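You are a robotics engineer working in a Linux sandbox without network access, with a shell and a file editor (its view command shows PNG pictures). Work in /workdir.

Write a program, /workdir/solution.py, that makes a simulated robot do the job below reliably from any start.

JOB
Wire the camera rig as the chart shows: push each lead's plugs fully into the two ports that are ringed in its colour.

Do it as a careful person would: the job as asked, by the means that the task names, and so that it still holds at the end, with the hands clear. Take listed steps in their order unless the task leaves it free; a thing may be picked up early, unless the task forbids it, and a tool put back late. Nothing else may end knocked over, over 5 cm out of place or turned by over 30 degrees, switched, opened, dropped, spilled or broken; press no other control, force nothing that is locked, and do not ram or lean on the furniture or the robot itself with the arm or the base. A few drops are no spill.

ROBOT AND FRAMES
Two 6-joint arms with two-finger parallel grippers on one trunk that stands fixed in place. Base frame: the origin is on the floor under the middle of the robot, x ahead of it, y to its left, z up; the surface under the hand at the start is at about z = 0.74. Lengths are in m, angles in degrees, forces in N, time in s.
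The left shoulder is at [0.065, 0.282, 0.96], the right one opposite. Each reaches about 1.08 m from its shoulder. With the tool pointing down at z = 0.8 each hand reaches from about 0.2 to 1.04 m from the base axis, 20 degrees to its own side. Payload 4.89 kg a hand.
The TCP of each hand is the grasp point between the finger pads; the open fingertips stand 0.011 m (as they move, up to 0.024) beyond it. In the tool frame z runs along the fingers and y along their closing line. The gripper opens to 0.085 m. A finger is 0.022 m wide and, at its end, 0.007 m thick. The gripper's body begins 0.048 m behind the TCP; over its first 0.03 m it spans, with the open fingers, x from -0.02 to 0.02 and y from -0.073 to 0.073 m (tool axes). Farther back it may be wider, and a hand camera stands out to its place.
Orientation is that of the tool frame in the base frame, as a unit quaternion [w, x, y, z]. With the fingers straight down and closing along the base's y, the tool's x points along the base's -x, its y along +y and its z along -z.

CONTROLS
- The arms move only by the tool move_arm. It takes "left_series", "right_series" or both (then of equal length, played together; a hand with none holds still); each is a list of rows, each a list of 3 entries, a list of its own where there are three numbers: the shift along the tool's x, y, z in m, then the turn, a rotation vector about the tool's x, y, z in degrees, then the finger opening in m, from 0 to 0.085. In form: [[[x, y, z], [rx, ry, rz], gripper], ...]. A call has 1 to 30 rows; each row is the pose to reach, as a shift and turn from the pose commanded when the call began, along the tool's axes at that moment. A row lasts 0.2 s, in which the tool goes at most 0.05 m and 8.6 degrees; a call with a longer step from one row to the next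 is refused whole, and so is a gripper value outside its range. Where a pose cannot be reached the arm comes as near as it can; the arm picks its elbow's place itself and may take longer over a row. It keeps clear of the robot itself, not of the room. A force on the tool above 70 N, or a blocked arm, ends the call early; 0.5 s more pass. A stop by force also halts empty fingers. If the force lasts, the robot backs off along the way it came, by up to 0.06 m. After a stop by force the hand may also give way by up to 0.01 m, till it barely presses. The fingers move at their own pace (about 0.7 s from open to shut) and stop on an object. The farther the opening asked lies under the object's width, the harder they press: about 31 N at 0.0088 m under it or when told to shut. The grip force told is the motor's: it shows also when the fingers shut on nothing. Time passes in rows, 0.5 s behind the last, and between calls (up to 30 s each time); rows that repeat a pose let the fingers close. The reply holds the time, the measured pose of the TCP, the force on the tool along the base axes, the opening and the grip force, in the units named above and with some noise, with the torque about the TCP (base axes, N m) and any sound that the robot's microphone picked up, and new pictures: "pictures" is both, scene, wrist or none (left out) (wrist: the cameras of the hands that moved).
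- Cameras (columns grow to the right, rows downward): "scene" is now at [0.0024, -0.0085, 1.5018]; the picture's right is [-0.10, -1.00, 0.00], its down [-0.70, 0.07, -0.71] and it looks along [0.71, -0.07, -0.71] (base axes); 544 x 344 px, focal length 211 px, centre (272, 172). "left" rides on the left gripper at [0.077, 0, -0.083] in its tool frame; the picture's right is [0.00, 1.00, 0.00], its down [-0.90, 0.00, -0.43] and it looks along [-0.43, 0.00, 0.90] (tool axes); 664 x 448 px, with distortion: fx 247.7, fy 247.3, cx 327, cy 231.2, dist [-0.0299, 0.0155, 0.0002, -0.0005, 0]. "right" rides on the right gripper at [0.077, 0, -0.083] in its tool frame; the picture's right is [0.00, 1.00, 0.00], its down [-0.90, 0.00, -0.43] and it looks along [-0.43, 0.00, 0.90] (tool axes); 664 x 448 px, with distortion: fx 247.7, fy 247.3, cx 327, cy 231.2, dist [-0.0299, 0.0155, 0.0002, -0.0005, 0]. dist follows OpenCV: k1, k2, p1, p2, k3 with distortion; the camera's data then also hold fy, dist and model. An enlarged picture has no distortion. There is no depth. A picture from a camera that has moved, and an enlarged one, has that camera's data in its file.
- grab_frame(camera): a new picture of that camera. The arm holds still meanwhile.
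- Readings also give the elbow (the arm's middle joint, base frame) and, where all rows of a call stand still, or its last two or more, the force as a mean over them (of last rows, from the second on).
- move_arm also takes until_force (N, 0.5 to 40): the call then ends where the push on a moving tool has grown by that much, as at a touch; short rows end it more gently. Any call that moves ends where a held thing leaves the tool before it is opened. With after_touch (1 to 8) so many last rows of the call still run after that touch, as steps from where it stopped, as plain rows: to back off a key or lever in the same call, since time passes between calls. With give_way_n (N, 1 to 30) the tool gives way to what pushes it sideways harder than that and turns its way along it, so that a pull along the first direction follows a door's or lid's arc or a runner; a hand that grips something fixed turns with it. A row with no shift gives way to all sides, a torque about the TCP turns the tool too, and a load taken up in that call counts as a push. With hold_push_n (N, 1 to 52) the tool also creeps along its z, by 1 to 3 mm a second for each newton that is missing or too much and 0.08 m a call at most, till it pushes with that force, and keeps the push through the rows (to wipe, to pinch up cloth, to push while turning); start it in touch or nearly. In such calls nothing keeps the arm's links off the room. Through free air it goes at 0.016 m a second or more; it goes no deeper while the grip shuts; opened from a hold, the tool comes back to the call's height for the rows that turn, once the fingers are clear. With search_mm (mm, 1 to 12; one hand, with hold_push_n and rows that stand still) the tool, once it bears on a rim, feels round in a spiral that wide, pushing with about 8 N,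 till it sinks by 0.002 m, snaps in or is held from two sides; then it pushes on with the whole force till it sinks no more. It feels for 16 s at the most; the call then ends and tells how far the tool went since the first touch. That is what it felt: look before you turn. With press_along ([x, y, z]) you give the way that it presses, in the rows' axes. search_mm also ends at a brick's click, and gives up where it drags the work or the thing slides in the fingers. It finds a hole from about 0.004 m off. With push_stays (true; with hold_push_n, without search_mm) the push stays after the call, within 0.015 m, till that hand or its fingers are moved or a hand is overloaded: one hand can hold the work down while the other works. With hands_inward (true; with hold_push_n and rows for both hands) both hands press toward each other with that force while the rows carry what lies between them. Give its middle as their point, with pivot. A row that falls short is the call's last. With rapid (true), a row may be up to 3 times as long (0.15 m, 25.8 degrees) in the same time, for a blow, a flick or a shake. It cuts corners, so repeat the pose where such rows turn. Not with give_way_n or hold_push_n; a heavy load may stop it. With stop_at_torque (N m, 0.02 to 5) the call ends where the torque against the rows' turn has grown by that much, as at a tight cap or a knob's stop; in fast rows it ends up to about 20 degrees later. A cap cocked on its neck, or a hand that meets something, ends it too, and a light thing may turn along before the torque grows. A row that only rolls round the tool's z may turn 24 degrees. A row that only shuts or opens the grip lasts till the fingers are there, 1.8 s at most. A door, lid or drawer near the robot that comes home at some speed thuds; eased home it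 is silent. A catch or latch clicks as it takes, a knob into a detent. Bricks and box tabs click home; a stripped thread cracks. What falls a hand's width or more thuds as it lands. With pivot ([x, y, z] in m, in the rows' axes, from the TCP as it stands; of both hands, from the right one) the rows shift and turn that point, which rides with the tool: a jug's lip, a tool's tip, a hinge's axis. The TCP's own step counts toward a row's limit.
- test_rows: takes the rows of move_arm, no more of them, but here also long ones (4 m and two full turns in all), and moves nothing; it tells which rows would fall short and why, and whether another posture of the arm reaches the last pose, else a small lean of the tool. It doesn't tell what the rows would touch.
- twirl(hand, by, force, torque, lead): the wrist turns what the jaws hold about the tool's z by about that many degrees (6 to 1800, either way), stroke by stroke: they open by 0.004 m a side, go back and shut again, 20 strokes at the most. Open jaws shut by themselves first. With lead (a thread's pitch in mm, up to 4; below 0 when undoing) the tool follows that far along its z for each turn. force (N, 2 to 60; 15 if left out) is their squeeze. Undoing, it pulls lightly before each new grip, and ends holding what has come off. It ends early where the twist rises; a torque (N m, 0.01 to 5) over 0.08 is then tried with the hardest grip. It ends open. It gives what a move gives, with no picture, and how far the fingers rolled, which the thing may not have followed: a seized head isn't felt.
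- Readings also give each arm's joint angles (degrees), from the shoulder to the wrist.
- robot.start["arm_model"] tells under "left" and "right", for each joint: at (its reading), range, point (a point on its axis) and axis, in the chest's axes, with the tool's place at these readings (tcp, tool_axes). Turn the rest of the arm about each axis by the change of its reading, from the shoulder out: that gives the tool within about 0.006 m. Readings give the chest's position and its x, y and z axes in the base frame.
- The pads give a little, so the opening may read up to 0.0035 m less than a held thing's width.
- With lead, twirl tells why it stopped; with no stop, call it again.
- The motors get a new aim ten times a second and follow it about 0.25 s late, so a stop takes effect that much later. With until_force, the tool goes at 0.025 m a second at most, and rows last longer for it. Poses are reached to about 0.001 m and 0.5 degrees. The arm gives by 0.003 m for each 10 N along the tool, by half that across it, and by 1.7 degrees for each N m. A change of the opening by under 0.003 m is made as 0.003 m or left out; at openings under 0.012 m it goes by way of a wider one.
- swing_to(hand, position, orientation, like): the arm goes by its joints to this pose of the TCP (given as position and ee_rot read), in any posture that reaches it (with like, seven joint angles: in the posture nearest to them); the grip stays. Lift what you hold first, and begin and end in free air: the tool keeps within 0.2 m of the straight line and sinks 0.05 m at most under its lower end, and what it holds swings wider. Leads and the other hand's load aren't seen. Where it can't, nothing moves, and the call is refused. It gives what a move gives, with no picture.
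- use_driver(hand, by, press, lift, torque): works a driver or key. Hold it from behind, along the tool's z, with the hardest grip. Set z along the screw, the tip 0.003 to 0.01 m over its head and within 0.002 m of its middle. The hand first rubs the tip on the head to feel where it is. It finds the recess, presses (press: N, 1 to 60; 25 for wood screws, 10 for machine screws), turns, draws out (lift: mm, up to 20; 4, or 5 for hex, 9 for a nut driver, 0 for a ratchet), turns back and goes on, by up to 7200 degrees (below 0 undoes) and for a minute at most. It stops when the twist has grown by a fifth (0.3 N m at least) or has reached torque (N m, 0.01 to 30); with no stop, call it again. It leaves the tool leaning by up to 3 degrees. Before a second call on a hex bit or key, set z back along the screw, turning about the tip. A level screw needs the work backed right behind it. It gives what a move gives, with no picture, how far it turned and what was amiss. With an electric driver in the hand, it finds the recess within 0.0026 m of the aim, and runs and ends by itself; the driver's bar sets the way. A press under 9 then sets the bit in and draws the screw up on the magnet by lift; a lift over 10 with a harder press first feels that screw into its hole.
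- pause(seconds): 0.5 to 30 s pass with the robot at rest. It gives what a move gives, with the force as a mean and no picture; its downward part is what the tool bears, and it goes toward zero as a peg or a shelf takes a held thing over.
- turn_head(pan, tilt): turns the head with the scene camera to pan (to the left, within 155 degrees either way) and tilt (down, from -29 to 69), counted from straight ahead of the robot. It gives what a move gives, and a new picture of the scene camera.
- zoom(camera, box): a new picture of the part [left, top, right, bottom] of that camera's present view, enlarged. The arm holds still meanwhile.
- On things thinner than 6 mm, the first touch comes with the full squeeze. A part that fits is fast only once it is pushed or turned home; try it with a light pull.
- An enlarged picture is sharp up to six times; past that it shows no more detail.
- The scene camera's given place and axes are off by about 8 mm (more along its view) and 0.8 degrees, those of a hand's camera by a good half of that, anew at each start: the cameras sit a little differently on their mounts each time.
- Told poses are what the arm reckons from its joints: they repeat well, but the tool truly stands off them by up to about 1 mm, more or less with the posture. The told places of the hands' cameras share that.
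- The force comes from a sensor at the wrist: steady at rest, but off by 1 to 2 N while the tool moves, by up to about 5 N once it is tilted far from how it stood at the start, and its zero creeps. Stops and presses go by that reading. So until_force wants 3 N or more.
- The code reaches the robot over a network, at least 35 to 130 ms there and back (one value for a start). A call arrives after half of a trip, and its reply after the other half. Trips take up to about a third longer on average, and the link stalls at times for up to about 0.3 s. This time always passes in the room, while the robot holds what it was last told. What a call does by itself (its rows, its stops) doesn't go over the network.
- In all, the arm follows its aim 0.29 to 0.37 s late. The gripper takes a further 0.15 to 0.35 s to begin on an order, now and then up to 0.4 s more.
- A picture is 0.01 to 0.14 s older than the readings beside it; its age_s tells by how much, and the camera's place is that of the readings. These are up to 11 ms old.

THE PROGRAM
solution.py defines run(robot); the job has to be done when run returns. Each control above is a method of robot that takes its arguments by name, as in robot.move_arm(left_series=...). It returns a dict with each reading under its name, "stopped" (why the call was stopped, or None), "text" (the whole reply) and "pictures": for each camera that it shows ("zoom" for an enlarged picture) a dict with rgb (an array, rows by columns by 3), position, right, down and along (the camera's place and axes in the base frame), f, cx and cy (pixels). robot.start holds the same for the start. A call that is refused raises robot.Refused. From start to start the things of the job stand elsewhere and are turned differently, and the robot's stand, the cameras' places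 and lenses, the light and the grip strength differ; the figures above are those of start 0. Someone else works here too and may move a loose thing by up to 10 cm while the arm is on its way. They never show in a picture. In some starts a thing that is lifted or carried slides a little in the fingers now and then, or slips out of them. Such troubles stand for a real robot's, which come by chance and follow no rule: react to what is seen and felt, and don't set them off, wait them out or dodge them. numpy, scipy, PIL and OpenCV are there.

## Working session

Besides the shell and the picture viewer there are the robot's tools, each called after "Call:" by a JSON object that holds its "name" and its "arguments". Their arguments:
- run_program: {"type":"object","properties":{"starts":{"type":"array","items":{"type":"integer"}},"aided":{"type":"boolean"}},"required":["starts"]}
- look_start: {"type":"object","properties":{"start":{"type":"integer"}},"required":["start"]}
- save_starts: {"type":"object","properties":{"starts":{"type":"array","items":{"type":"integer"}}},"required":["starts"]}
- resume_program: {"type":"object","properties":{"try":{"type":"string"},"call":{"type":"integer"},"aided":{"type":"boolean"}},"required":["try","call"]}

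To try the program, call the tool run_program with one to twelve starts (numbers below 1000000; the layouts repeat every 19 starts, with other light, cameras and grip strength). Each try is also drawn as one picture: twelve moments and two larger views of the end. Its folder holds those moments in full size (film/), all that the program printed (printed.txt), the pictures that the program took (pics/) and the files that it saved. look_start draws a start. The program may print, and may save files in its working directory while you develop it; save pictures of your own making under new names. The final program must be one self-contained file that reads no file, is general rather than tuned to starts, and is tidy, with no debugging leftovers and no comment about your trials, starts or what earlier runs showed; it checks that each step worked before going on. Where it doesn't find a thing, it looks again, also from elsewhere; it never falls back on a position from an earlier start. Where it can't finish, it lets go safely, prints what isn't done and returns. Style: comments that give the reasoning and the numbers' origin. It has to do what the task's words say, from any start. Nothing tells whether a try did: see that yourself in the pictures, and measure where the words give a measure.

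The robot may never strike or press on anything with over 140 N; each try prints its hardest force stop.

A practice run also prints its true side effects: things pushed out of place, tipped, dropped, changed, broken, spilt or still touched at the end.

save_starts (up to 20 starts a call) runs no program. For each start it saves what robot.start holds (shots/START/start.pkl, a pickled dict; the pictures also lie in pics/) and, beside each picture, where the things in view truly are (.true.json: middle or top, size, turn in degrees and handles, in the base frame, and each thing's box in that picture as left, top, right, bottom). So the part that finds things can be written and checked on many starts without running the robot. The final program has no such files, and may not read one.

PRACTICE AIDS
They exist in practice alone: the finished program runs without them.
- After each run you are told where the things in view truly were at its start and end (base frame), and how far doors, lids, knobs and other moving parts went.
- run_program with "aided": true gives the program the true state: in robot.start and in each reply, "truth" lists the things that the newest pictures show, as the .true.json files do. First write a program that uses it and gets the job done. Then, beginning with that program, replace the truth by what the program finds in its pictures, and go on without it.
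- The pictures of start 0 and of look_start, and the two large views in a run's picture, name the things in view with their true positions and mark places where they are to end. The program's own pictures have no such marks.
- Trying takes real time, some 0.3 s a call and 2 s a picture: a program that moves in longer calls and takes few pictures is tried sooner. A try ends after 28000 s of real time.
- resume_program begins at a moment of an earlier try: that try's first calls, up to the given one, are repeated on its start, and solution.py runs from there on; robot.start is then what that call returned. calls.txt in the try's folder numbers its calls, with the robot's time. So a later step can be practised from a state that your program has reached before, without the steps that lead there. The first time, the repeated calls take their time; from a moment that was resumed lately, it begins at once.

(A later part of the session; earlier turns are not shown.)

```bash
cd /workdir && ls && ls dev src && wc -l src/* && cat src/a_head.py && cat src/e_run.py
```

```text
build.py
dev
pics
runs
shots
solution.py
src
start0
dev:
base.py
c2.pkl
cal0.pkl
col.py
dim.py
e1.py
e2.py
e3.py
e4.py
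e5.py
ed.py
hooks.py
m1.png
m1.py
m2.png
m2.py
m3.py
mont.py
obs.pkl
off.py
offs.py
rigm.py
sum.py
t1.py
t2.py
t3.py
t4.py
t5.py
t6.py
t7.py
t8.py
t_vis.py
wall.py

src:
a_head.py
b_vision.py
c_motion.py
d_job.py
e_run.py
  150 src/a_head.py
  530 src/b_vision.py
  286 src/c_motion.py
  486 src/d_job.py
  141 src/e_run.py
 1593 total
"""Wire the camera rig: each lead goes into the two ports that are ringed in its colour.

The plugs lie flat and the ports face up, so a plug is taken by a corner of the pads with the
tool leaning about 45 degrees one way, and pushed in with the tool leaning as much the other way.
Such a grip lets the plug swivel under a side load of 2 to 3 N. That rules out feeling for the
hole, so the plug is aimed by sight: the holding hand's camera and the idle hand's camera, a
quarter turn apart, both see the plug and the rings, and so tell where the one is over the other.

The back row (the devices) is wired first and the front row (the hub) last, because the hand
reaches over the hub to get at the devices.

Lengths are in m, angles in degrees, forces in N.
"""
import itertools

import cv2
import numpy as np
from scipy.optimize import least_squares
from scipy.spatial.transform import Rotation
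from scipy.stats import theilslopes

# Hue range and least saturation of each colour. In the hand cameras the hues lie at about 5, 23,
# 46, 130, 221 and 280, and shift by up to 10 with the light. The beige trays (saturation up to
# 0.35) and the teal mat (hue 154 to 179) set the limits for yellow and for green.
COLOURS = {
    "red": (-14, 13, 0.48),
    "orange": (14, 33, 0.55),
    "yellow": (36, 64, 0.55),
    "green": (95, 149, 0.40),
    "blue": (207, 243, 0.40),
    "purple": (252, 310, 0.30),
}
MAT = (150, 200, 0.15)

# The plugs, as measured in enlarged pictures: width and thickness of the body (equal where it is
# round), width and length of the metal tip. Behind the body a boot tapers to the cord.
PLUGS = {
    "blue": (0.016, 0.012, 0.012, 0.009),
    "green": (0.016, 0.012, 0.012, 0.009),
    "yellow": (0.012, 0.012, 0.0035, 0.014),
    "orange": (0.012, 0.012, 0.0035, 0.014),
    "purple": (0.012, 0.012, 0.0055, 0.010),
    "red": (0.012, 0.012, 0.0055, 0.010),
}
BODY = 0.027
BOOT = 0.010

# The rig, as measured in pictures, in its own frame: origin amid the hub's rings, x toward the
# devices, y along the hub. The ports themselves are measured anew at each start.
RING_RADIUS = 0.015
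HUB_HEIGHT = 0.0405                                        # of the hub's top over the table
RIG_BOXES = np.array([
    [[-0.041, -0.164, -0.05], [0.142, 0.164, -0.028]],     # plate
    [[-0.031, -0.132, -0.05], [0.019, 0.132, 0.0]],        # hub
    [[0.064, -0.158, -0.05], [0.132, 0.158, 0.012]],       # devices, with their lenses
    [[0.070, 0.005, -0.05], [0.132, 0.058, 0.018]],        # lamp
])
CHART_FOOT = 0.165      # the chart stands no nearer than this behind the hub's rings,
CHART_LEAN = 0.33       # leans back by this much for each m of height
CHART_HEIGHT = 0.27     # and is this high

# The far corner of a nearly shut pad in the tool frame (half a finger's width, and the 0.024 m
# that the tips stand beyond the TCP), and how far behind the body's face the pads take a plug:
# from 0.016 m on, the pads' other corner stays off the port's face.
PAD_X, PAD_Z = 0.011, 0.0235
GRIP_BACK = 0.019
FULLY_OPEN = 0.085

RIM_HEIGHT = 0.012      # of the trays' rims over the table, as measured; their floors lie at 0.004
TABLE_GUESS = 0.74      # from the task; serves only until the rings are measured
UP = np.array([0.0, 0.0, 1.0])
TOOL_DOWN = np.diag([-1.0, 1.0, -1.0])


class Setback(Exception):
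    """A step did not work; the message says what was seen or felt."""


# ---------------------------------------------------------------- geometry

def unit(v):
    return v / np.linalg.norm(v, axis=-1, keepdims=True)


def turn(axis, degrees):
    return cv2.Rodrigues(np.asarray(axis, float) * np.radians(degrees))[0]


def heading(v):
    return np.degrees(np.arctan2(v[1], v[0]))


def tool_axes(yaw, lean):
    """The tool pointing down, leant toward +x by `lean`, then turned about the vertical."""
    return turn(UP, yaw) @ turn([0, 1, 0], -lean) @ TOOL_DOWN


class Pose:
    """A rigid placement: position p and axes R (as columns)."""

    def __init__(self, p=(0.0, 0.0, 0.0), R=np.eye(3)):
        self.p, self.R = np.array(p, float), np.array(R, float)

    @staticmethod
    def of(step):
        """From a shift and a rotation vector in radians."""
        return Pose(step[:3], cv2.Rodrigues(np.array(step[3:6], float))[0])

    def __matmul__(self, other):
        return Pose(self.p + self.R @ other.p, self.R @ other.R)

    def inverse(self):
        return Pose(-self.R.T @ self.p, self.R.T)

    def place(self, points):
        return np.asarray(points) @ self.R.T + self.p

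    def local(self, points):
        return (np.asarray(points) - self.p) @ self.R

    def shifted(self, shift):
        return Pose(self.p + shift, self.R)

    def step_to(self, other):
        """The shift and rotation vector, in this pose's axes, that lead to the other pose."""
        return np.r_[self.local(other.p), Rotation.from_matrix(self.R.T @ other.R).as_rotvec()]

    def gap_to(self, other):
        """Distance and angle to the other pose."""
        step = self.step_to(other)
        return np.linalg.norm(step[:3]), np.degrees(np.linalg.norm(step[3:]))

    def toward(self, other, share):
        return self @ Pose.of(self.step_to(other) * share)


def box_distance(points, low, high):
    """Signed distance of points from a box that lies along the axes."""
    beyond = np.maximum(low - points, points - high)
    return np.linalg.norm(np.maximum(beyond, 0), axis=-1) + np.minimum(beyond.max(-1), 0)


def circle(radius, count):
    angles = np.arange(count) * 2 * np.pi / count
    return radius * np.c_[np.cos(angles), np.sin(angles), np.zeros(count)]


def around(point, reach):
    """The corners of a box that reaches so far from a point."""
    return point + reach * np.array(list(itertools.product((-1, 1), repeat=3)))

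    # ------------------------------------------------------------ checking

    def inspect(self):
        """Look at the plugs that were put in. Gives, for each that is not home, how far it stands
        out, or None if it is gone.

        Cords hide a part of each plug, so the views of two places of each hand are fitted
        together, and those of two more places each if some plug still seems amiss.
        """
        views, faults = [], dict.fromkeys(self.rig.plugged)
        for places in (((0, 50), (45, 45)), ((-25, 40), (80, 50))):
            for hand in self.hands if faults else ():
                hand.other.park()
                target = self.rig.pose.place([0.06, hand.sign * 0.03, 0.02])
                for yaw, lean in places:
                    pose = hand.viewpoint(target, -hand.sign * yaw, lean, 0.28)
                    if hand.room_for(pose, FULLY_OPEN) > 0.03:
                        hand.go(pose, FULLY_OPEN)
                        view = hand.look(np.concatenate([around(r + UP * 0.02, 0.025) for r in self.rig.rings()]))
                        views += [view] * self.rig.register([view])
            for key in list(faults):
                out, share = self.plugs[key[0]].fit_standing(views, self.rig.home(key))
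                note("standing", key, "out %.1f share %.2f of %d" % (out * 1000, share, len(views)))  #DEV
                # A plug that is there shows a third of its outline, an empty ring under a tenth.
                faults[key] = out if share > 0.14 * len(views) else None
                if faults[key] is not None and out < 0.0018:
                    del faults[key]
        if len(views) < 2:
            raise Setback("the rig's rings are not to be seen")
        return faults

    def press_home(self, key, out):
        """Take a plug that stands out of its port by so much, and push it in."""
        plug = self.plugs[key[0]]
        self.rig.plugged.remove(key)
        lying = [plug.frame(np.zeros(3), np.eye(3)[0], across) for across in np.eye(3)[1:]]
        seats = ((hand, self.seat(hand, plug, key, Grasp(plug, pose, tilt, 0.021).held))
                 for tilt in (50, 60, 70) for pose in lying for hand in self.hands)
        hand, seat = next((pair for pair in seats if pair[1]), (None, None))
        self.rig.plugged.add(key)
        if seat is None:
            raise Setback("no hand can get at the plug")
        tool, back = seat.shifted(UP * out), -0.05 * seat.R[:, 2]
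        hand.go(tool.shifted(back), plug.width + 0.012)
        if hand.follow([tool], speed=0.05, until_force=6):
            hand.send([hand.aim], 0)
            # The plugs snap in at 18 N at most; the arm gives by 7 mm under 28 N.
            hand.follow([seat.shifted(-UP * 0.008)], speed=0.02, until_force=28)
            hand.ease_off()
        hand.let_go(plug.width + 0.012, back)

    # ------------------------------------------------------------ the whole job

    def order(self):
        """The ports in the order in which they are wired.

        Devices go from the inside out on each side, so that no cord is dragged over a lead that
        is still to come. On the hub the flat plugs go first: they fit only two ways round, so the
        hand may have to come from the side, over ports that are still empty. The inner one leads,
        while no other cord hides it from the side, and the round ones follow from that end.
        """
        across = {key: port[1] for key, port in self.rig.ports.items()}
        devices = [key for key in across if key[1] == "device"]
        flat = [key for key in across if key[1] == "hub" and self.plugs[key[0]].flat]
        others = [key for key in across if key not in devices + flat]
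        return (sorted(devices, key=lambda key: (across[key] < 0, abs(across[key]))),
                sorted(flat, key=lambda key: abs(across[key]))
                + sorted(others, key=lambda key: abs(across[key] - across[flat[0]])))

    def wire(self, key):
        if self.rig_in_doubt:
            self.find_rig(self.hands[0])
        self.insert(self.pick(self.plugs[key[0]], key), key)
        note("DONE", key); snapshot(self)  #DEV

    def attempt(self, what, tries, step, *arguments):
        """Try a step so many times, with empty hands each time; gives its result, or None."""
        for _ in range(tries):
            try:
                return step(*arguments)
            except Setback as setback:
                print(f"{what}: {setback}")
                note("SETBACK", what, setback)  #DEV
                self.free_hands()
                if self.rig: snapshot(self)  #DEV
        return None

    def free_hands(self):
        """Put down what a hand holds; if that fails, let it go where it is."""
        for hand in self.hands:
            try:
                if hand.plug:
                    self.put_down(hand)
            except Setback as setback:
                note("SETBACK in put_down", setback)  #DEV
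                hand.let_go(hand.gap + 0.012, UP * 0.03)

    def work(self):
        """Do the job; gives what is not done."""
        if not (self.rig or self.attempt("survey", 3, self.survey)):
            return ["the rig was not found, and nothing is wired"]
        snapshot(self)  #DEV
        faults = {}
        for _ in range(3):
            for key, out in faults.items():
                if out is None:
                    self.rig.plugged.remove(key)
                else:
                    self.attempt(name(key), 1, self.press_home, key, out)
            # A port that fails is left for a while, since a plug may lie under another lead.
            for row, tries in itertools.product(self.order(), (4, 2)):
                for key in row:
                    if key not in self.rig.plugged:
                        self.attempt(name(key), tries, self.wire, key)
            faults = self.attempt("last look", 2, self.inspect)
            if not faults and len(self.rig.plugged) == len(self.rig.ports):
                break
            faults = faults or {}
        return ([f"{name(key)} is not in" for key in self.rig.ports if key not in self.rig.plugged]
                + [f"{name(key)} does not look home" for key in faults or ()]
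                + ["the plugs could not be checked by sight"] * (faults is None))

    def withdraw(self):
        """Take both hands clear of the work."""
        self.free_hands()
        for hand in self.hands * 2 if self.room else ():    # one may have to go before the other
            hand.park()


def name(key):
    return f"the {key[1]}'s {key[0]} plug"


def run(robot):
    job = Job(robot)
    try:
        undone = job.work()
    finally:
        job.withdraw()
    print("Not done: " + "; ".join(undone) + "." if undone else "All twelve plugs are home.")
```

```bash
cd /workdir && cat src/d_job.py | head -420
```

```text
# ---------------------------------------------------------------- taking a plug

class Clutter:
    """How high things stand round a plug that lies at `pose`, as far as one picture tells."""

    def __init__(self, view, plug, pose, table, reach):
        def laid(mask, z):
            return view.from_above(mask, np.r_[pose.p[:2], z], reach, 0.001)[0] > 0.5

        def disc(size):
            return cv2.getStructuringElement(cv2.MORPH_ELLIPSE, (size, size))

        def wider_than(cells, size):
            return cv2.morphologyEx(cells.astype(np.uint8), cv2.MORPH_OPEN, disc(size))

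        # Other leads are taken to lie as high as this plug: a cord reaches 2 mm over its axis and
        # a plug 8. The plug itself, swollen by 1.5 mm for the blur, is no obstacle.
        level = pose.place(-UP * BODY / 2)[2]
        coloured = np.max([view.mask(colour) for colour in COLOURS], 0)
        own = [(pose.place(part)[:, None] + around(0, 0.0015)).reshape(-1, 3) for part in plug.parts]
        leads = laid(view.without(coloured, own), level)
        # A tray's rim is as beige as its floor, but it is the 4 mm that border on the mat.
        rim = table + RIM_HEIGHT
        mat = wider_than(laid(view.mask("mat"), rim), 3)
        tray = wider_than(~laid(coloured, rim) & (mat == 0), 3)
        rims = cv2.morphologyEx(tray & cv2.dilate(mat, disc(9)), cv2.MORPH_CLOSE, disc(9))
        dark = wider_than(laid((view.hsv[..., 2] > 0.15).astype(np.float32), rim) == 0, 5)
        self.tops = np.max([wider_than(leads, 2) * (level + 0.002), wider_than(leads, 8) * (level + 0.008),
                            (rims | dark) * rim], 0).astype(np.float32)
        self.corner = pose.p[:2] - reach

    def depth(self, points):
        """How deep the points would stick in those things, as a root mean square."""
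        cells = np.clip(np.round((points[:, :2] - self.corner) / 0.001), 0, len(self.tops) - 1)
        return np.sqrt(np.mean(np.maximum(0, self.tops[tuple(cells.astype(int).T)] - points[:, 2]) ** 2))


class Grasp:
    """A way to take a loose plug, with the tool tilted from above it toward its cord."""

    FREE = 0.0003       # the depth in clutter that a graze of the fingers' very edge comes to

    def __init__(self, plug, pose, tilt, back, flipped=False):
        """`back` is how far behind the face the middle of the pads' contact lies. The camera is
        on the side of the tip; a flipped grasp has the tool turned half round."""
        axis = pose.R[:, 2]
        ahead = -axis if flipped else axis
        across = unit(np.cross(ahead, UP))
        over = np.cross(across, ahead)
        sin, cos, tan = (f(np.radians(tilt)) for f in (np.sin, np.cos, np.tan))
        axes = np.c_[cos * ahead + sin * over, across, sin * ahead - cos * over]
        body = pose.place(plug.parts[0]) - pose.p
        self.width = np.ptp(body @ across)
        # The pads' lowest corner goes to 1.5 mm over what the plug lies on.
        depth = min(np.max(body @ over), 0.007) - 0.0015
        side, tan = (1 if tilt >= 0 else -1), max(abs(tan), 1e-6)
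        contact = -depth * tan, min(depth / tan, 2 * PAD_X / cos - depth * tan)
        corner = pose.p - back * axis - side * np.mean(contact) * ahead - depth * over
        self.tool = Pose(corner - axes @ [-side * PAD_X, 0, PAD_Z], axes)
        self.opening = self.width + 0.007
        self.held = self.tool.inverse() @ pose
        self.tilt, self.back = tilt, back

    def fingertips(self):
        """Points on the undersides of the fingers, all along their way from open to shut."""
        edge = [(x, PAD_Z) for x in np.linspace(-PAD_X, PAD_X, 9)]
        edge += [(x, PAD_Z - up) for x in (-PAD_X, PAD_X) for up in (0.003, 0.006, 0.009, 0.012)]
        sides = np.arange(self.width / 2 + 0.001, self.opening / 2 + 0.008, 0.0015)
        return self.tool.place([(x, y, z) for x, z in edge for y in (*sides, *-sides)])


def spare(held):
    """How far the pads stay off the port's face when a plug that is held like that is home."""
    return -held.local([[PAD_X, 0, PAD_Z], [-PAD_X, 0, PAD_Z]])[:, 2].max()


# ---------------------------------------------------------------- the job

class Job:
    HOVER = 0.018       # of the tip over the port while it is aimed: its ring still shows whole

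    def __init__(self, robot):
        self.robot = robot
        self.hands = left, right = Hand(robot, "left"), Hand(robot, "right")
        left.other, right.other = right, left
        self.plugs = {colour: Plug(colour) for colour in COLOURS}
        self.rig = self.room = None
        self.rig_in_doubt = False
        self.lay_by = None                  # where the plug in hand can be put down again

    def set_rig(self, rig):
        self.rig, self.room = rig, Room(rig)
        for hand in self.hands:
            hand.room = self.room

    # ------------------------------------------------------------ survey

    def first_looks(self):
        """Pictures in which to look for the rig, each from another place."""
        scene = self.robot.start["pictures"]["scene"]
        reach = [(x, y, TABLE_GUESS) for x in (0.5, 1.0) for y in (-0.35, 0.4)]
        yield enlarge(self.robot, "scene", scene, camera_pose(scene), reach)
        for hand in self.hands:             # back and up from the start, which is free air
            hand.follow([Pose([0.45, hand.sign * 0.2, 1.12], tool_axes(0, 20))], FULLY_OPEN)
            yield hand.look(reach)
        yield enlarge(self.robot, "scene", scene, camera_pose(scene), reach)

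    def survey(self):
        """Find the rig, measure its ports and both hand cameras' mounts, and find the walls."""
        looks = (ring_blobs(view, TABLE_GUESS + HUB_HEIGHT + 0.005) for view in self.first_looks())
        rings = next(filter(None, map(ring_rows, looks)), None)
        if rings is None:
            raise Setback("the rig's rings are not to be seen")
        self.set_rig(Rig(rings))
        middle, views = self.rig.rings().mean(0), []
        # Turns about two axes show where a camera sits on its hand; near and far views show the
        # scale. These four (inward yaw, lean, distance, sideways) settle it to about 0.5 mm.
        for hand in self.hands:
            for yaw, lean, distance, aside in ((-30, 12, 0.2, 0.1), (0, 55, 0.21, -0.03),
                                               (70, 35, 0.23, 0), (0, 25, 0.42, 0)):
                target = middle + [0, hand.sign * aside, 0]
                poses = (hand.viewpoint(target, -hand.sign * yaw, lean + more, distance)
                         for more in (0, 10, 20))
                pose = next((p for p in poses if hand.room_for(p, FULLY_OPEN) > 0.04), None)
                if pose:
                    hand.go(pose, FULLY_OPEN)
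                    views.append(hand.look(np.concatenate([around(r, 0.035) for r in self.rig.rings()])))
            hand.park()
        mounts = self.rig.calibrate(views)
        self.set_rig(self.rig)
        note("rig", self.rig.pose.p.round(4), heading(self.rig.pose.R[:, 0]).round(2))  #DEV
        for hand in self.hands:
            hand.mount_error = mounts[hand.side]
            self.room.see_side(self.overview(hand), hand.side)
        return self.rig

    def overview(self, hand, x=-0.03, y=0.31):
        """A picture of the table about this place of the rig's frame, y to the hand's side."""
        target = self.room.frame.place([x, hand.sign * y, -HUB_HEIGHT])
        poses = (hand.viewpoint(target, 0, lean, 0.27) for lean in (-5, 5, 15, 25))
        pose = next((pose for pose in poses if hand.room_for(pose, FULLY_OPEN) > 0.02), None)
        if pose is None:
            raise Setback("the hand cannot get over the table to look")
        hand.go(pose, FULLY_OPEN)
        return hand.look()

    def find_rig(self, hand):
        """Look for the rig anew, from far enough to take in 10 cm round where it stood."""
        for yaw, lean in ((0, 25), (40, 35), (-20, 15)):
            hand.go(hand.viewpoint(self.rig.rings().mean(0), -hand.sign * yaw, lean, 0.33), FULLY_OPEN)
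            view = hand.look(around(self.rig.rings().mean(0), np.array([0.18, 0.26, 0])))
            if self.rig.register([view]) or self.rig.find_again(view):
                self.rig_in_doubt = False
                return
        raise Setback("the rig's rings are not to be seen")

    # ------------------------------------------------------------ finding a loose plug

    def loose_blobs(self, view, plug):
        """Where the view shows blobs like this colour's plugs, other than rings and chart."""
        hidden = []
        for key in ((plug.colour, "hub"), (plug.colour, "device")):
            ring = self.rig.port(key) + circle(RING_RADIUS + 0.002, 12)
            standing = self.rig.port(key) + around(UP * 0.02, np.array([0.01, 0.01, 0.02]))
            hidden += [ring, standing] if key in self.rig.plugged else [ring]
        blobs = plug.blobs(view, view.at_height(view.centre, self.rig.table() + 0.01), 0.33, hidden)
        return [blob for blob in blobs if self.room.frame.local(blob)[0] < CHART_FOOT + 0.02]

    def loose_plug(self, plug):
        """A hand that sees a loose plug of the colour, its wide and close pictures, and the pose.

        The search begins on the side of the lead's device, and then goes over the whole table.
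        """
        first = self.hands[int(self.rig.ports[plug.colour, "device"][1] < 0)]
        for hand, x, y in ((first, -0.03, 0.31), (first, -0.03, 0.06), (first.other, -0.03, 0.25),
                           (first, 0.08, 0.12), (first.other, 0.08, 0.08), (first, 0.1, 0.36),
                           (first, -0.15, 0.2)):
            wide = self.overview(hand, x, y)
            # Of a lead's two plugs the inner one goes first: the outer one is then dragged less
            # near to the tray's inner rim.
            for blob in sorted(self.loose_blobs(wide, plug)[:3], key=lambda blob: hand.sign * blob[1]):
                view = hand.look(around(blob, np.array([0.045, 0.045, 0.003])))
                pose, share = plug.fit_lying([view], blob, self.rig.table())
                note("lying", plug.colour, hand.side, describe(self, pose), "share %.2f" % share)  #DEV
                if share > 0.5:
                    return hand, wide, view, pose
        raise Setback("no loose plug of the colour is to be seen")

    # ------------------------------------------------------------ choosing a grasp

    def seat(self, hand, plug, key, held):
        """The tool pose in which the plug, held like that, is home in the port; or None."""
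        if spare(held) < 0.0003:
            return None
        yaws = (0, 180) if plug.flat else range(-180, 180, 5)
        tools = [self.rig.home(key, yaw) @ held.inverse() for yaw in yaws]
        # The hand comes from the front if it can, else from its own side.
        front = self.rig.pose.R @ turn(UP, -hand.sign)[:, 1]
        return next((tool for tool in sorted(tools, key=lambda tool: -tool.R[:, 1] @ front)[:25]
                     if all(hand.room_for(tool.shifted(UP * up), plug.width) > 0.003
                            for up in (0.008, plug.tip + self.HOVER))), None)

    @staticmethod
    def reaches(hand, grasp):
        return min(hand.room_for(grasp.tool.shifted(UP * up), grasp.opening) for up in (0.004, 0.02)) > 0.004

    def ready_grasp(self, hand, plug, key, pose, clutter, depth=Grasp.FREE):
        """The best free grasp that leaves the plug ready for its port; or None."""
        grasps = [Grasp(plug, pose, tilt, back) for tilt in (50, 45, 55, 40, 35, 60, 30)
                  for back in np.arange(0.013, 0.0235, 0.001)]
        rated = [(clutter.depth(g.fingertips()), g) for g in grasps if spare(g.held) > 0.003]
        rated.sort(key=lambda r: r[0] / 0.0001 + abs(r[1].tilt - 50) / 10 + abs(spare(r[1].held) - 0.005) / 0.003)
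        unfit = set()                       # tilts with which the hand cannot get to the port
        for met, grasp in rated:
            if met <= depth and grasp.tilt not in unfit and self.reaches(hand, grasp):
                # The cord may swivel the plug in the fingers by some 6 degrees, either way.
                if all(self.seat(hand, plug, key, Grasp(plug, pose, grasp.tilt + swivel, 0.024).held)
                       for swivel in (-6, 6)):
                    note("ready grasp tilt", grasp.tilt, "back %.1f spare %.1f depth %.2f" % (grasp.back * 1000, spare(grasp.held) * 1000, met * 1000))  #DEV
                    return grasp
                unfit.add(grasp.tilt)
        return None

    def any_grasp(self, hand, plug, pose, clutter, depth=Grasp.FREE):
        """The best free grasp that merely lifts the plug; or None."""
        grasps = [Grasp(plug, pose, tilt, back, flipped) for tilt in (0, 20, -20, 40, -40)
                  for back in np.arange(0.004, 0.025, 0.002) for flipped in (False, True)]
        rated = [(clutter.depth(grasp.fingertips()), grasp) for grasp in grasps]
        rated.sort(key=lambda r: r[0] / 0.0001 + abs(r[1].tilt) / 40 + abs(r[1].back - BODY / 2) / 0.006
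                   + r[1].tool.R[0, 0])
        grasp = next((grasp for met, grasp in rated if met <= depth and self.reaches(hand, grasp)), None)
        note("any grasp", grasp and (grasp.tilt, round(grasp.back * 1000), round(clutter.depth(grasp.fingertips()) * 1000, 2)), "least depth %.2f" % (min(r[0] for r in rated) * 1000))  #DEV
        return grasp

    # ------------------------------------------------------------ picking up and putting down

    def pick(self, plug, key):
        """Get a plug of the colour into a hand, held ready for the port; gives that hand."""
        for turns_left in (3, 2, 1, 0):
            hand, wide, view, pose = self.loose_plug(plug)
            clutter = Clutter(view, plug, pose, self.rig.table(), 0.05)
            grasp = (self.ready_grasp(hand, plug, key, pose, clutter)
                     or self.any_grasp(hand, plug, pose, clutter, np.inf))
            if grasp is None:
                raise Setback("the plug lies where the hand cannot take it")
            pose = self.look_closer(hand, plug, view, pose, grasp)
            clutter = Clutter(view, plug, pose, self.rig.table(), 0.05)
            grasp = self.ready_grasp(hand, plug, key, pose, clutter, Grasp.FREE if turns_left else np.inf)
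            if grasp:
                self.take(hand, plug, grasp)
                self.lay_by = pose
                return hand
            # It lies out of reach, turned the wrong way or against something: move it first.
            grasp = self.any_grasp(hand, plug, pose, clutter, Grasp.FREE if turns_left % 2 else np.inf)
            if grasp:
                self.lay_by = self.free_spot(hand, plug, key, wide, pose, grasp.held)
                self.take(hand, plug, grasp)
                self.put_down(hand)
            else:
                self.rake(hand, plug, pose, clutter)
        raise Setback("the plug does not come to lie so that it can be taken")

    def look_closer(self, hand, plug, view, pose, grasp):
        """A second look, from close by, gives the height and shows if the plug is still there."""
        poses = (grasp.tool.shifted(up * UP - back * grasp.tool.R[:, 2])
                 for back, up in ((0.06, 0), (0.04, 0.015), (0.02, 0.03), (0, 0.04)))
        hand.go(next((p for p in poses if hand.room_for(p, grasp.opening + 0.02) > 0.008),
                     grasp.tool.shifted(UP * 0.02)), grasp.opening + 0.02)
        middle = pose.place(-UP * BODY / 2)
        near = hand.look(around(middle, np.array([0.035, 0.035, 0.003])))
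        pose, share = plug.fit_lying([view, near], middle, self.rig.table())
        note("lying2", plug.colour, describe(self, pose), "share %.2f" % share)  #DEV
        if share < 0.45:
            raise Setback("the plug does not lie as it was seen")
        return pose

    def take(self, hand, plug, grasp):
        hand.go(grasp.tool.shifted(UP * 0.016), grasp.opening)
        # The plug's height is seen only to 2 mm or so, so the fingers feel for what it lies on.
        short = hand.lower(grasp.tool.shifted(-UP * 0.003)) - 0.003
        note("descent short %.1f" % (short * 1000), "miss", ((hand.pose.p - grasp.tool.p) * 1000).round(1), "z %.1f" % ((hand.pose.p[2] - grasp.tool.p[2] + grasp.fingertips()[:, 2].min() - self.rig.table()) * 1000), hand.force)  #DEV
        if short > 0.0035:
            hand.follow([hand.aim.shifted(UP * 0.03)])
            raise Setback("the fingers met something over the plug")
        hand.send([hand.aim.shifted(UP * 0.0012)])
        hand.send([hand.aim], 0)
        # The gap tells which sides are gripped, and whether a cord is caught too.
        gap = hand.gap
        flat = abs(gap - plug.width) < 0.0012
        if not flat and abs(gap - plug.thickness) > 0.0012:
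            hand.let_go(grasp.opening, UP * 0.03)
            raise Setback(f"the fingers shut to {gap * 1000:.0f} mm, which is not the plug's size")
        seen = hand.pose.inverse() @ grasp.tool @ grasp.held
        axis, closing = unit(seen.R[:, 2] * [1, 0, 1]), np.eye(3)[1]
        hand.plug = plug
        hand.held = plug.frame(seen.p * [1, 0, 1], axis, closing if flat else np.cross(closing, axis))
        hand.move([hand.aim.shifted(UP * 0.02)])

    def laying(self, hand, held, spot):
        """The tool pose that lays a plug, held like that, at the spot; or None.

        It lies level if the hand has room for that, and else is set down tip first.
        """
        level = unit(spot.R[:, 2] * [1, 1, 0])
        own = Plug.frame(held.place(-UP * BODY / 2), held.R[:, 2], np.eye(3)[1])
        for pitch, side in itertools.product((0, 20, 40, 60), (1, -1)):
            across = np.cross(level, UP)
            axis = turn(across, -pitch) @ level
            middle = spot.place(-UP * BODY / 2) - axis[2] * 0.025 * UP
            tool = Plug.frame(middle, axis, side * across) @ own.inverse()
            if tool.R[2, 2] < -0.3 and min(hand.room_for(tool.shifted(UP * up), 0.025) for up in (0.005, 0.03)) > 0.003:
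                return tool
        return None

    def free_spot(self, hand, plug, key, wide, pose, held):
        """The nearest place where the plug would lie free, and could be taken ready for its port."""
        clutter = Clutter(wide, plug, pose, self.rig.table(), 0.3)
        middle = pose.place(-UP * BODY / 2)
        ends = [self.rig.port(end) for end in self.rig.plugged if end[0] == plug.colour]
        patch = np.array([(0, y, z) for y in np.arange(-0.024, 0.025, 0.002) for z in np.arange(-0.035, 0.02, 0.002)])
        spots = []
        # The part of the table in front of and beside the rig, from the trays' front to their back.
        for x, y in itertools.product(np.arange(-0.14, 0.07, 0.02), np.arange(-0.4, 0.41, 0.02)):
            place = self.room.frame.place([x, y, 0.01 - HUB_HEIGHT])
            # The cord turns a plug that points elsewhere, and drags one over 0.27 m from its end.
            if self.room.clearance(np.array([[*place + UP * 0.02, 0]])) < 0.029 or any(
                    not 0.15 < np.linalg.norm(end - place) < 0.27 for end in ends):
                continue
            natural = 0.7 * heading(ends[0] - place) if ends else 0
            for aside in (0, -20, 20):
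                axis = -turn(UP, natural + aside)[:, 0]
                cost = np.linalg.norm(place - middle) + abs(aside) * 0.001
                spots.append((cost, plug.frame(place + axis * BODY / 2, axis, np.cross(UP, axis))))
        for _, spot in sorted(spots, key=lambda spot: spot[0]):
            # It may come to lie 15 mm off, so it has to be within reach that much farther out too.
            farther = Grasp(plug, spot.shifted([0.015, 0, 0]), 40, GRIP_BACK)
            if (clutter.depth(spot.place(patch) - UP * 0.005) < Grasp.FREE / 2 and self.reaches(hand, farther)
                    and self.laying(hand, held, spot)):
                note("spot", describe(self, spot))  #DEV
                return spot
        raise Setback("there is no free place to lay the plug")

    def put_down(self, hand):
        tool = self.laying(hand, hand.held, self.lay_by)
        if tool is None:
            raise Setback("the hand has no room to put the plug down")
        hand.go(tool.shifted(UP * 0.02))
        short = hand.lower(tool.shifted(-UP * 0.004))
        note("put down short %.1f" % (short * 1000))  #DEV
        hand.let_go(hand.gap + 0.008, UP * 0.03)

    def rake(self, hand, plug, pose, clutter):
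        """Push a plug off the rim that it lies against, with shut fingers that pass over the rim."""
        grasps = [Grasp(plug, pose, 0, BODY / 2, flipped) for flipped in (False, True)]
        grasp = min(grasps, key=lambda grasp: grasp.tool.R[0, 0])
        middle, across = pose.place(-UP * BODY / 2), grasp.tool.R[:, 1]
        beside = np.array([(out, along) for out in np.arange(0.007, 0.018, 0.001) for along in (-0.01, 0, 0.01)])
        way = min((across, -across), key=lambda way: clutter.depth(
            middle + beside @ [way, pose.R[:, 2]] - UP * 0.005))
        # Shut, the fingers are 14 mm thick; they start 2 mm off the plug, and touch the rim first.
        start = grasp.tool.shifted(-way * (grasp.width / 2 + 0.009))
        start.p[2] = self.rig.table() + RIM_HEIGHT + PAD_Z
        hand.go(start.shifted(UP * 0.015), 0)
        short = hand.lower(start.shifted(-UP * 0.001))
        hand.follow([hand.aim.shifted(UP * 0.001)])
        hand.follow([hand.aim.shifted(way * 0.027)], speed=0.05, until_force=6)
        note("rake short %.1f" % (short * 1000), "way", way.round(2), hand.force)  #DEV
        hand.follow([hand.aim.shifted(UP * 0.03)])

    # ------------------------------------------------------------ aiming

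    def watchpoints(self, hand, key, tool):
        """Poses from which the other hand sees the plug from the side, the best first.

        They lie at least 12 degrees apart, so that what hides the plug from one may not from the next.
        """
        watcher, target = hand.other, self.rig.port(key) + UP * 0.025
        yaw = heading(np.cross(tool.R[:, 1], UP))
        options = []
        for side, angle, lean, distance in itertools.product(
                (1, -1), (80, 65, 95, 50), (45, 30, 58), (0.25, 0.3, 0.21, 0.36)):
            azimuth = (yaw + side * angle + 180) % 360 - 180
            if -35 < -watcher.sign * azimuth < 115:
                cost = abs(angle - 78) / 15 + abs(45 - lean) / 12 + abs(distance - 0.25) / 0.06
                options.append((cost, watcher.viewpoint(target, azimuth, lean, distance)))
        holder, poses = hand.arm.balls(tool, 0.03), []
        for _, pose in sorted(options, key=lambda option: option[0]):
            if len(poses) < 5 and all(pose.gap_to(other)[1] > 12 for other in poses):
                balls = watcher.arm.balls(pose, FULLY_OPEN)
                if balls is not None and self.room.clearance(balls, holder) > 0.02:
                    poses.append(pose)
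        if not poses:
            raise Setback("the other hand finds no place to watch from")
        return poses

    def sight(self, hand, key, watchpoints):
        """Measure the rig's place and how the plug is held, with both hands' cameras.

        Cords may hide the plug, so side views are added till they show most of one outline.
        """
        port, plug = self.rig.port(key), hand.plug
        points = np.r_[around(port, np.array([0.06, 0.06, 0])),
                       around((hand.pose @ hand.held).p + UP * 0.015, 0.035)]
        sides, rings_seen = [], False
        for _ in range(3):
            if hand.other.aim.gap_to(watchpoints[0])[0] > 0.002:
                hand.other.go(watchpoints[0], FULLY_OPEN)
            hand.check_grip()
            sides.append(hand.other.look(points))
            views = [hand.look(points), *sides]
            if self.rig.register(views):
                rings_seen = True
                tool = views[0].told @ hand.mount.inverse()
                pose, share = plug.fit_held(views, Fingers(hand.side, tool, hand.gap), hand.held)
                step = hand.held.step_to(tool.inverse() @ pose)  #DEV
                note("sight", key, "share %.2f" % share, "moved in hand", (step[:3] * 1000).round(1), np.degrees(step[3:]).round(1), "y %.1f spare %.1f" % ((tool.inverse() @ pose).p[1] * 1000, spare(tool.inverse() @ pose) * 1000))  #DEV
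                if share > 0.6 + 0.15 * len(sides):
                    hand.held = tool.inverse() @ pose
```

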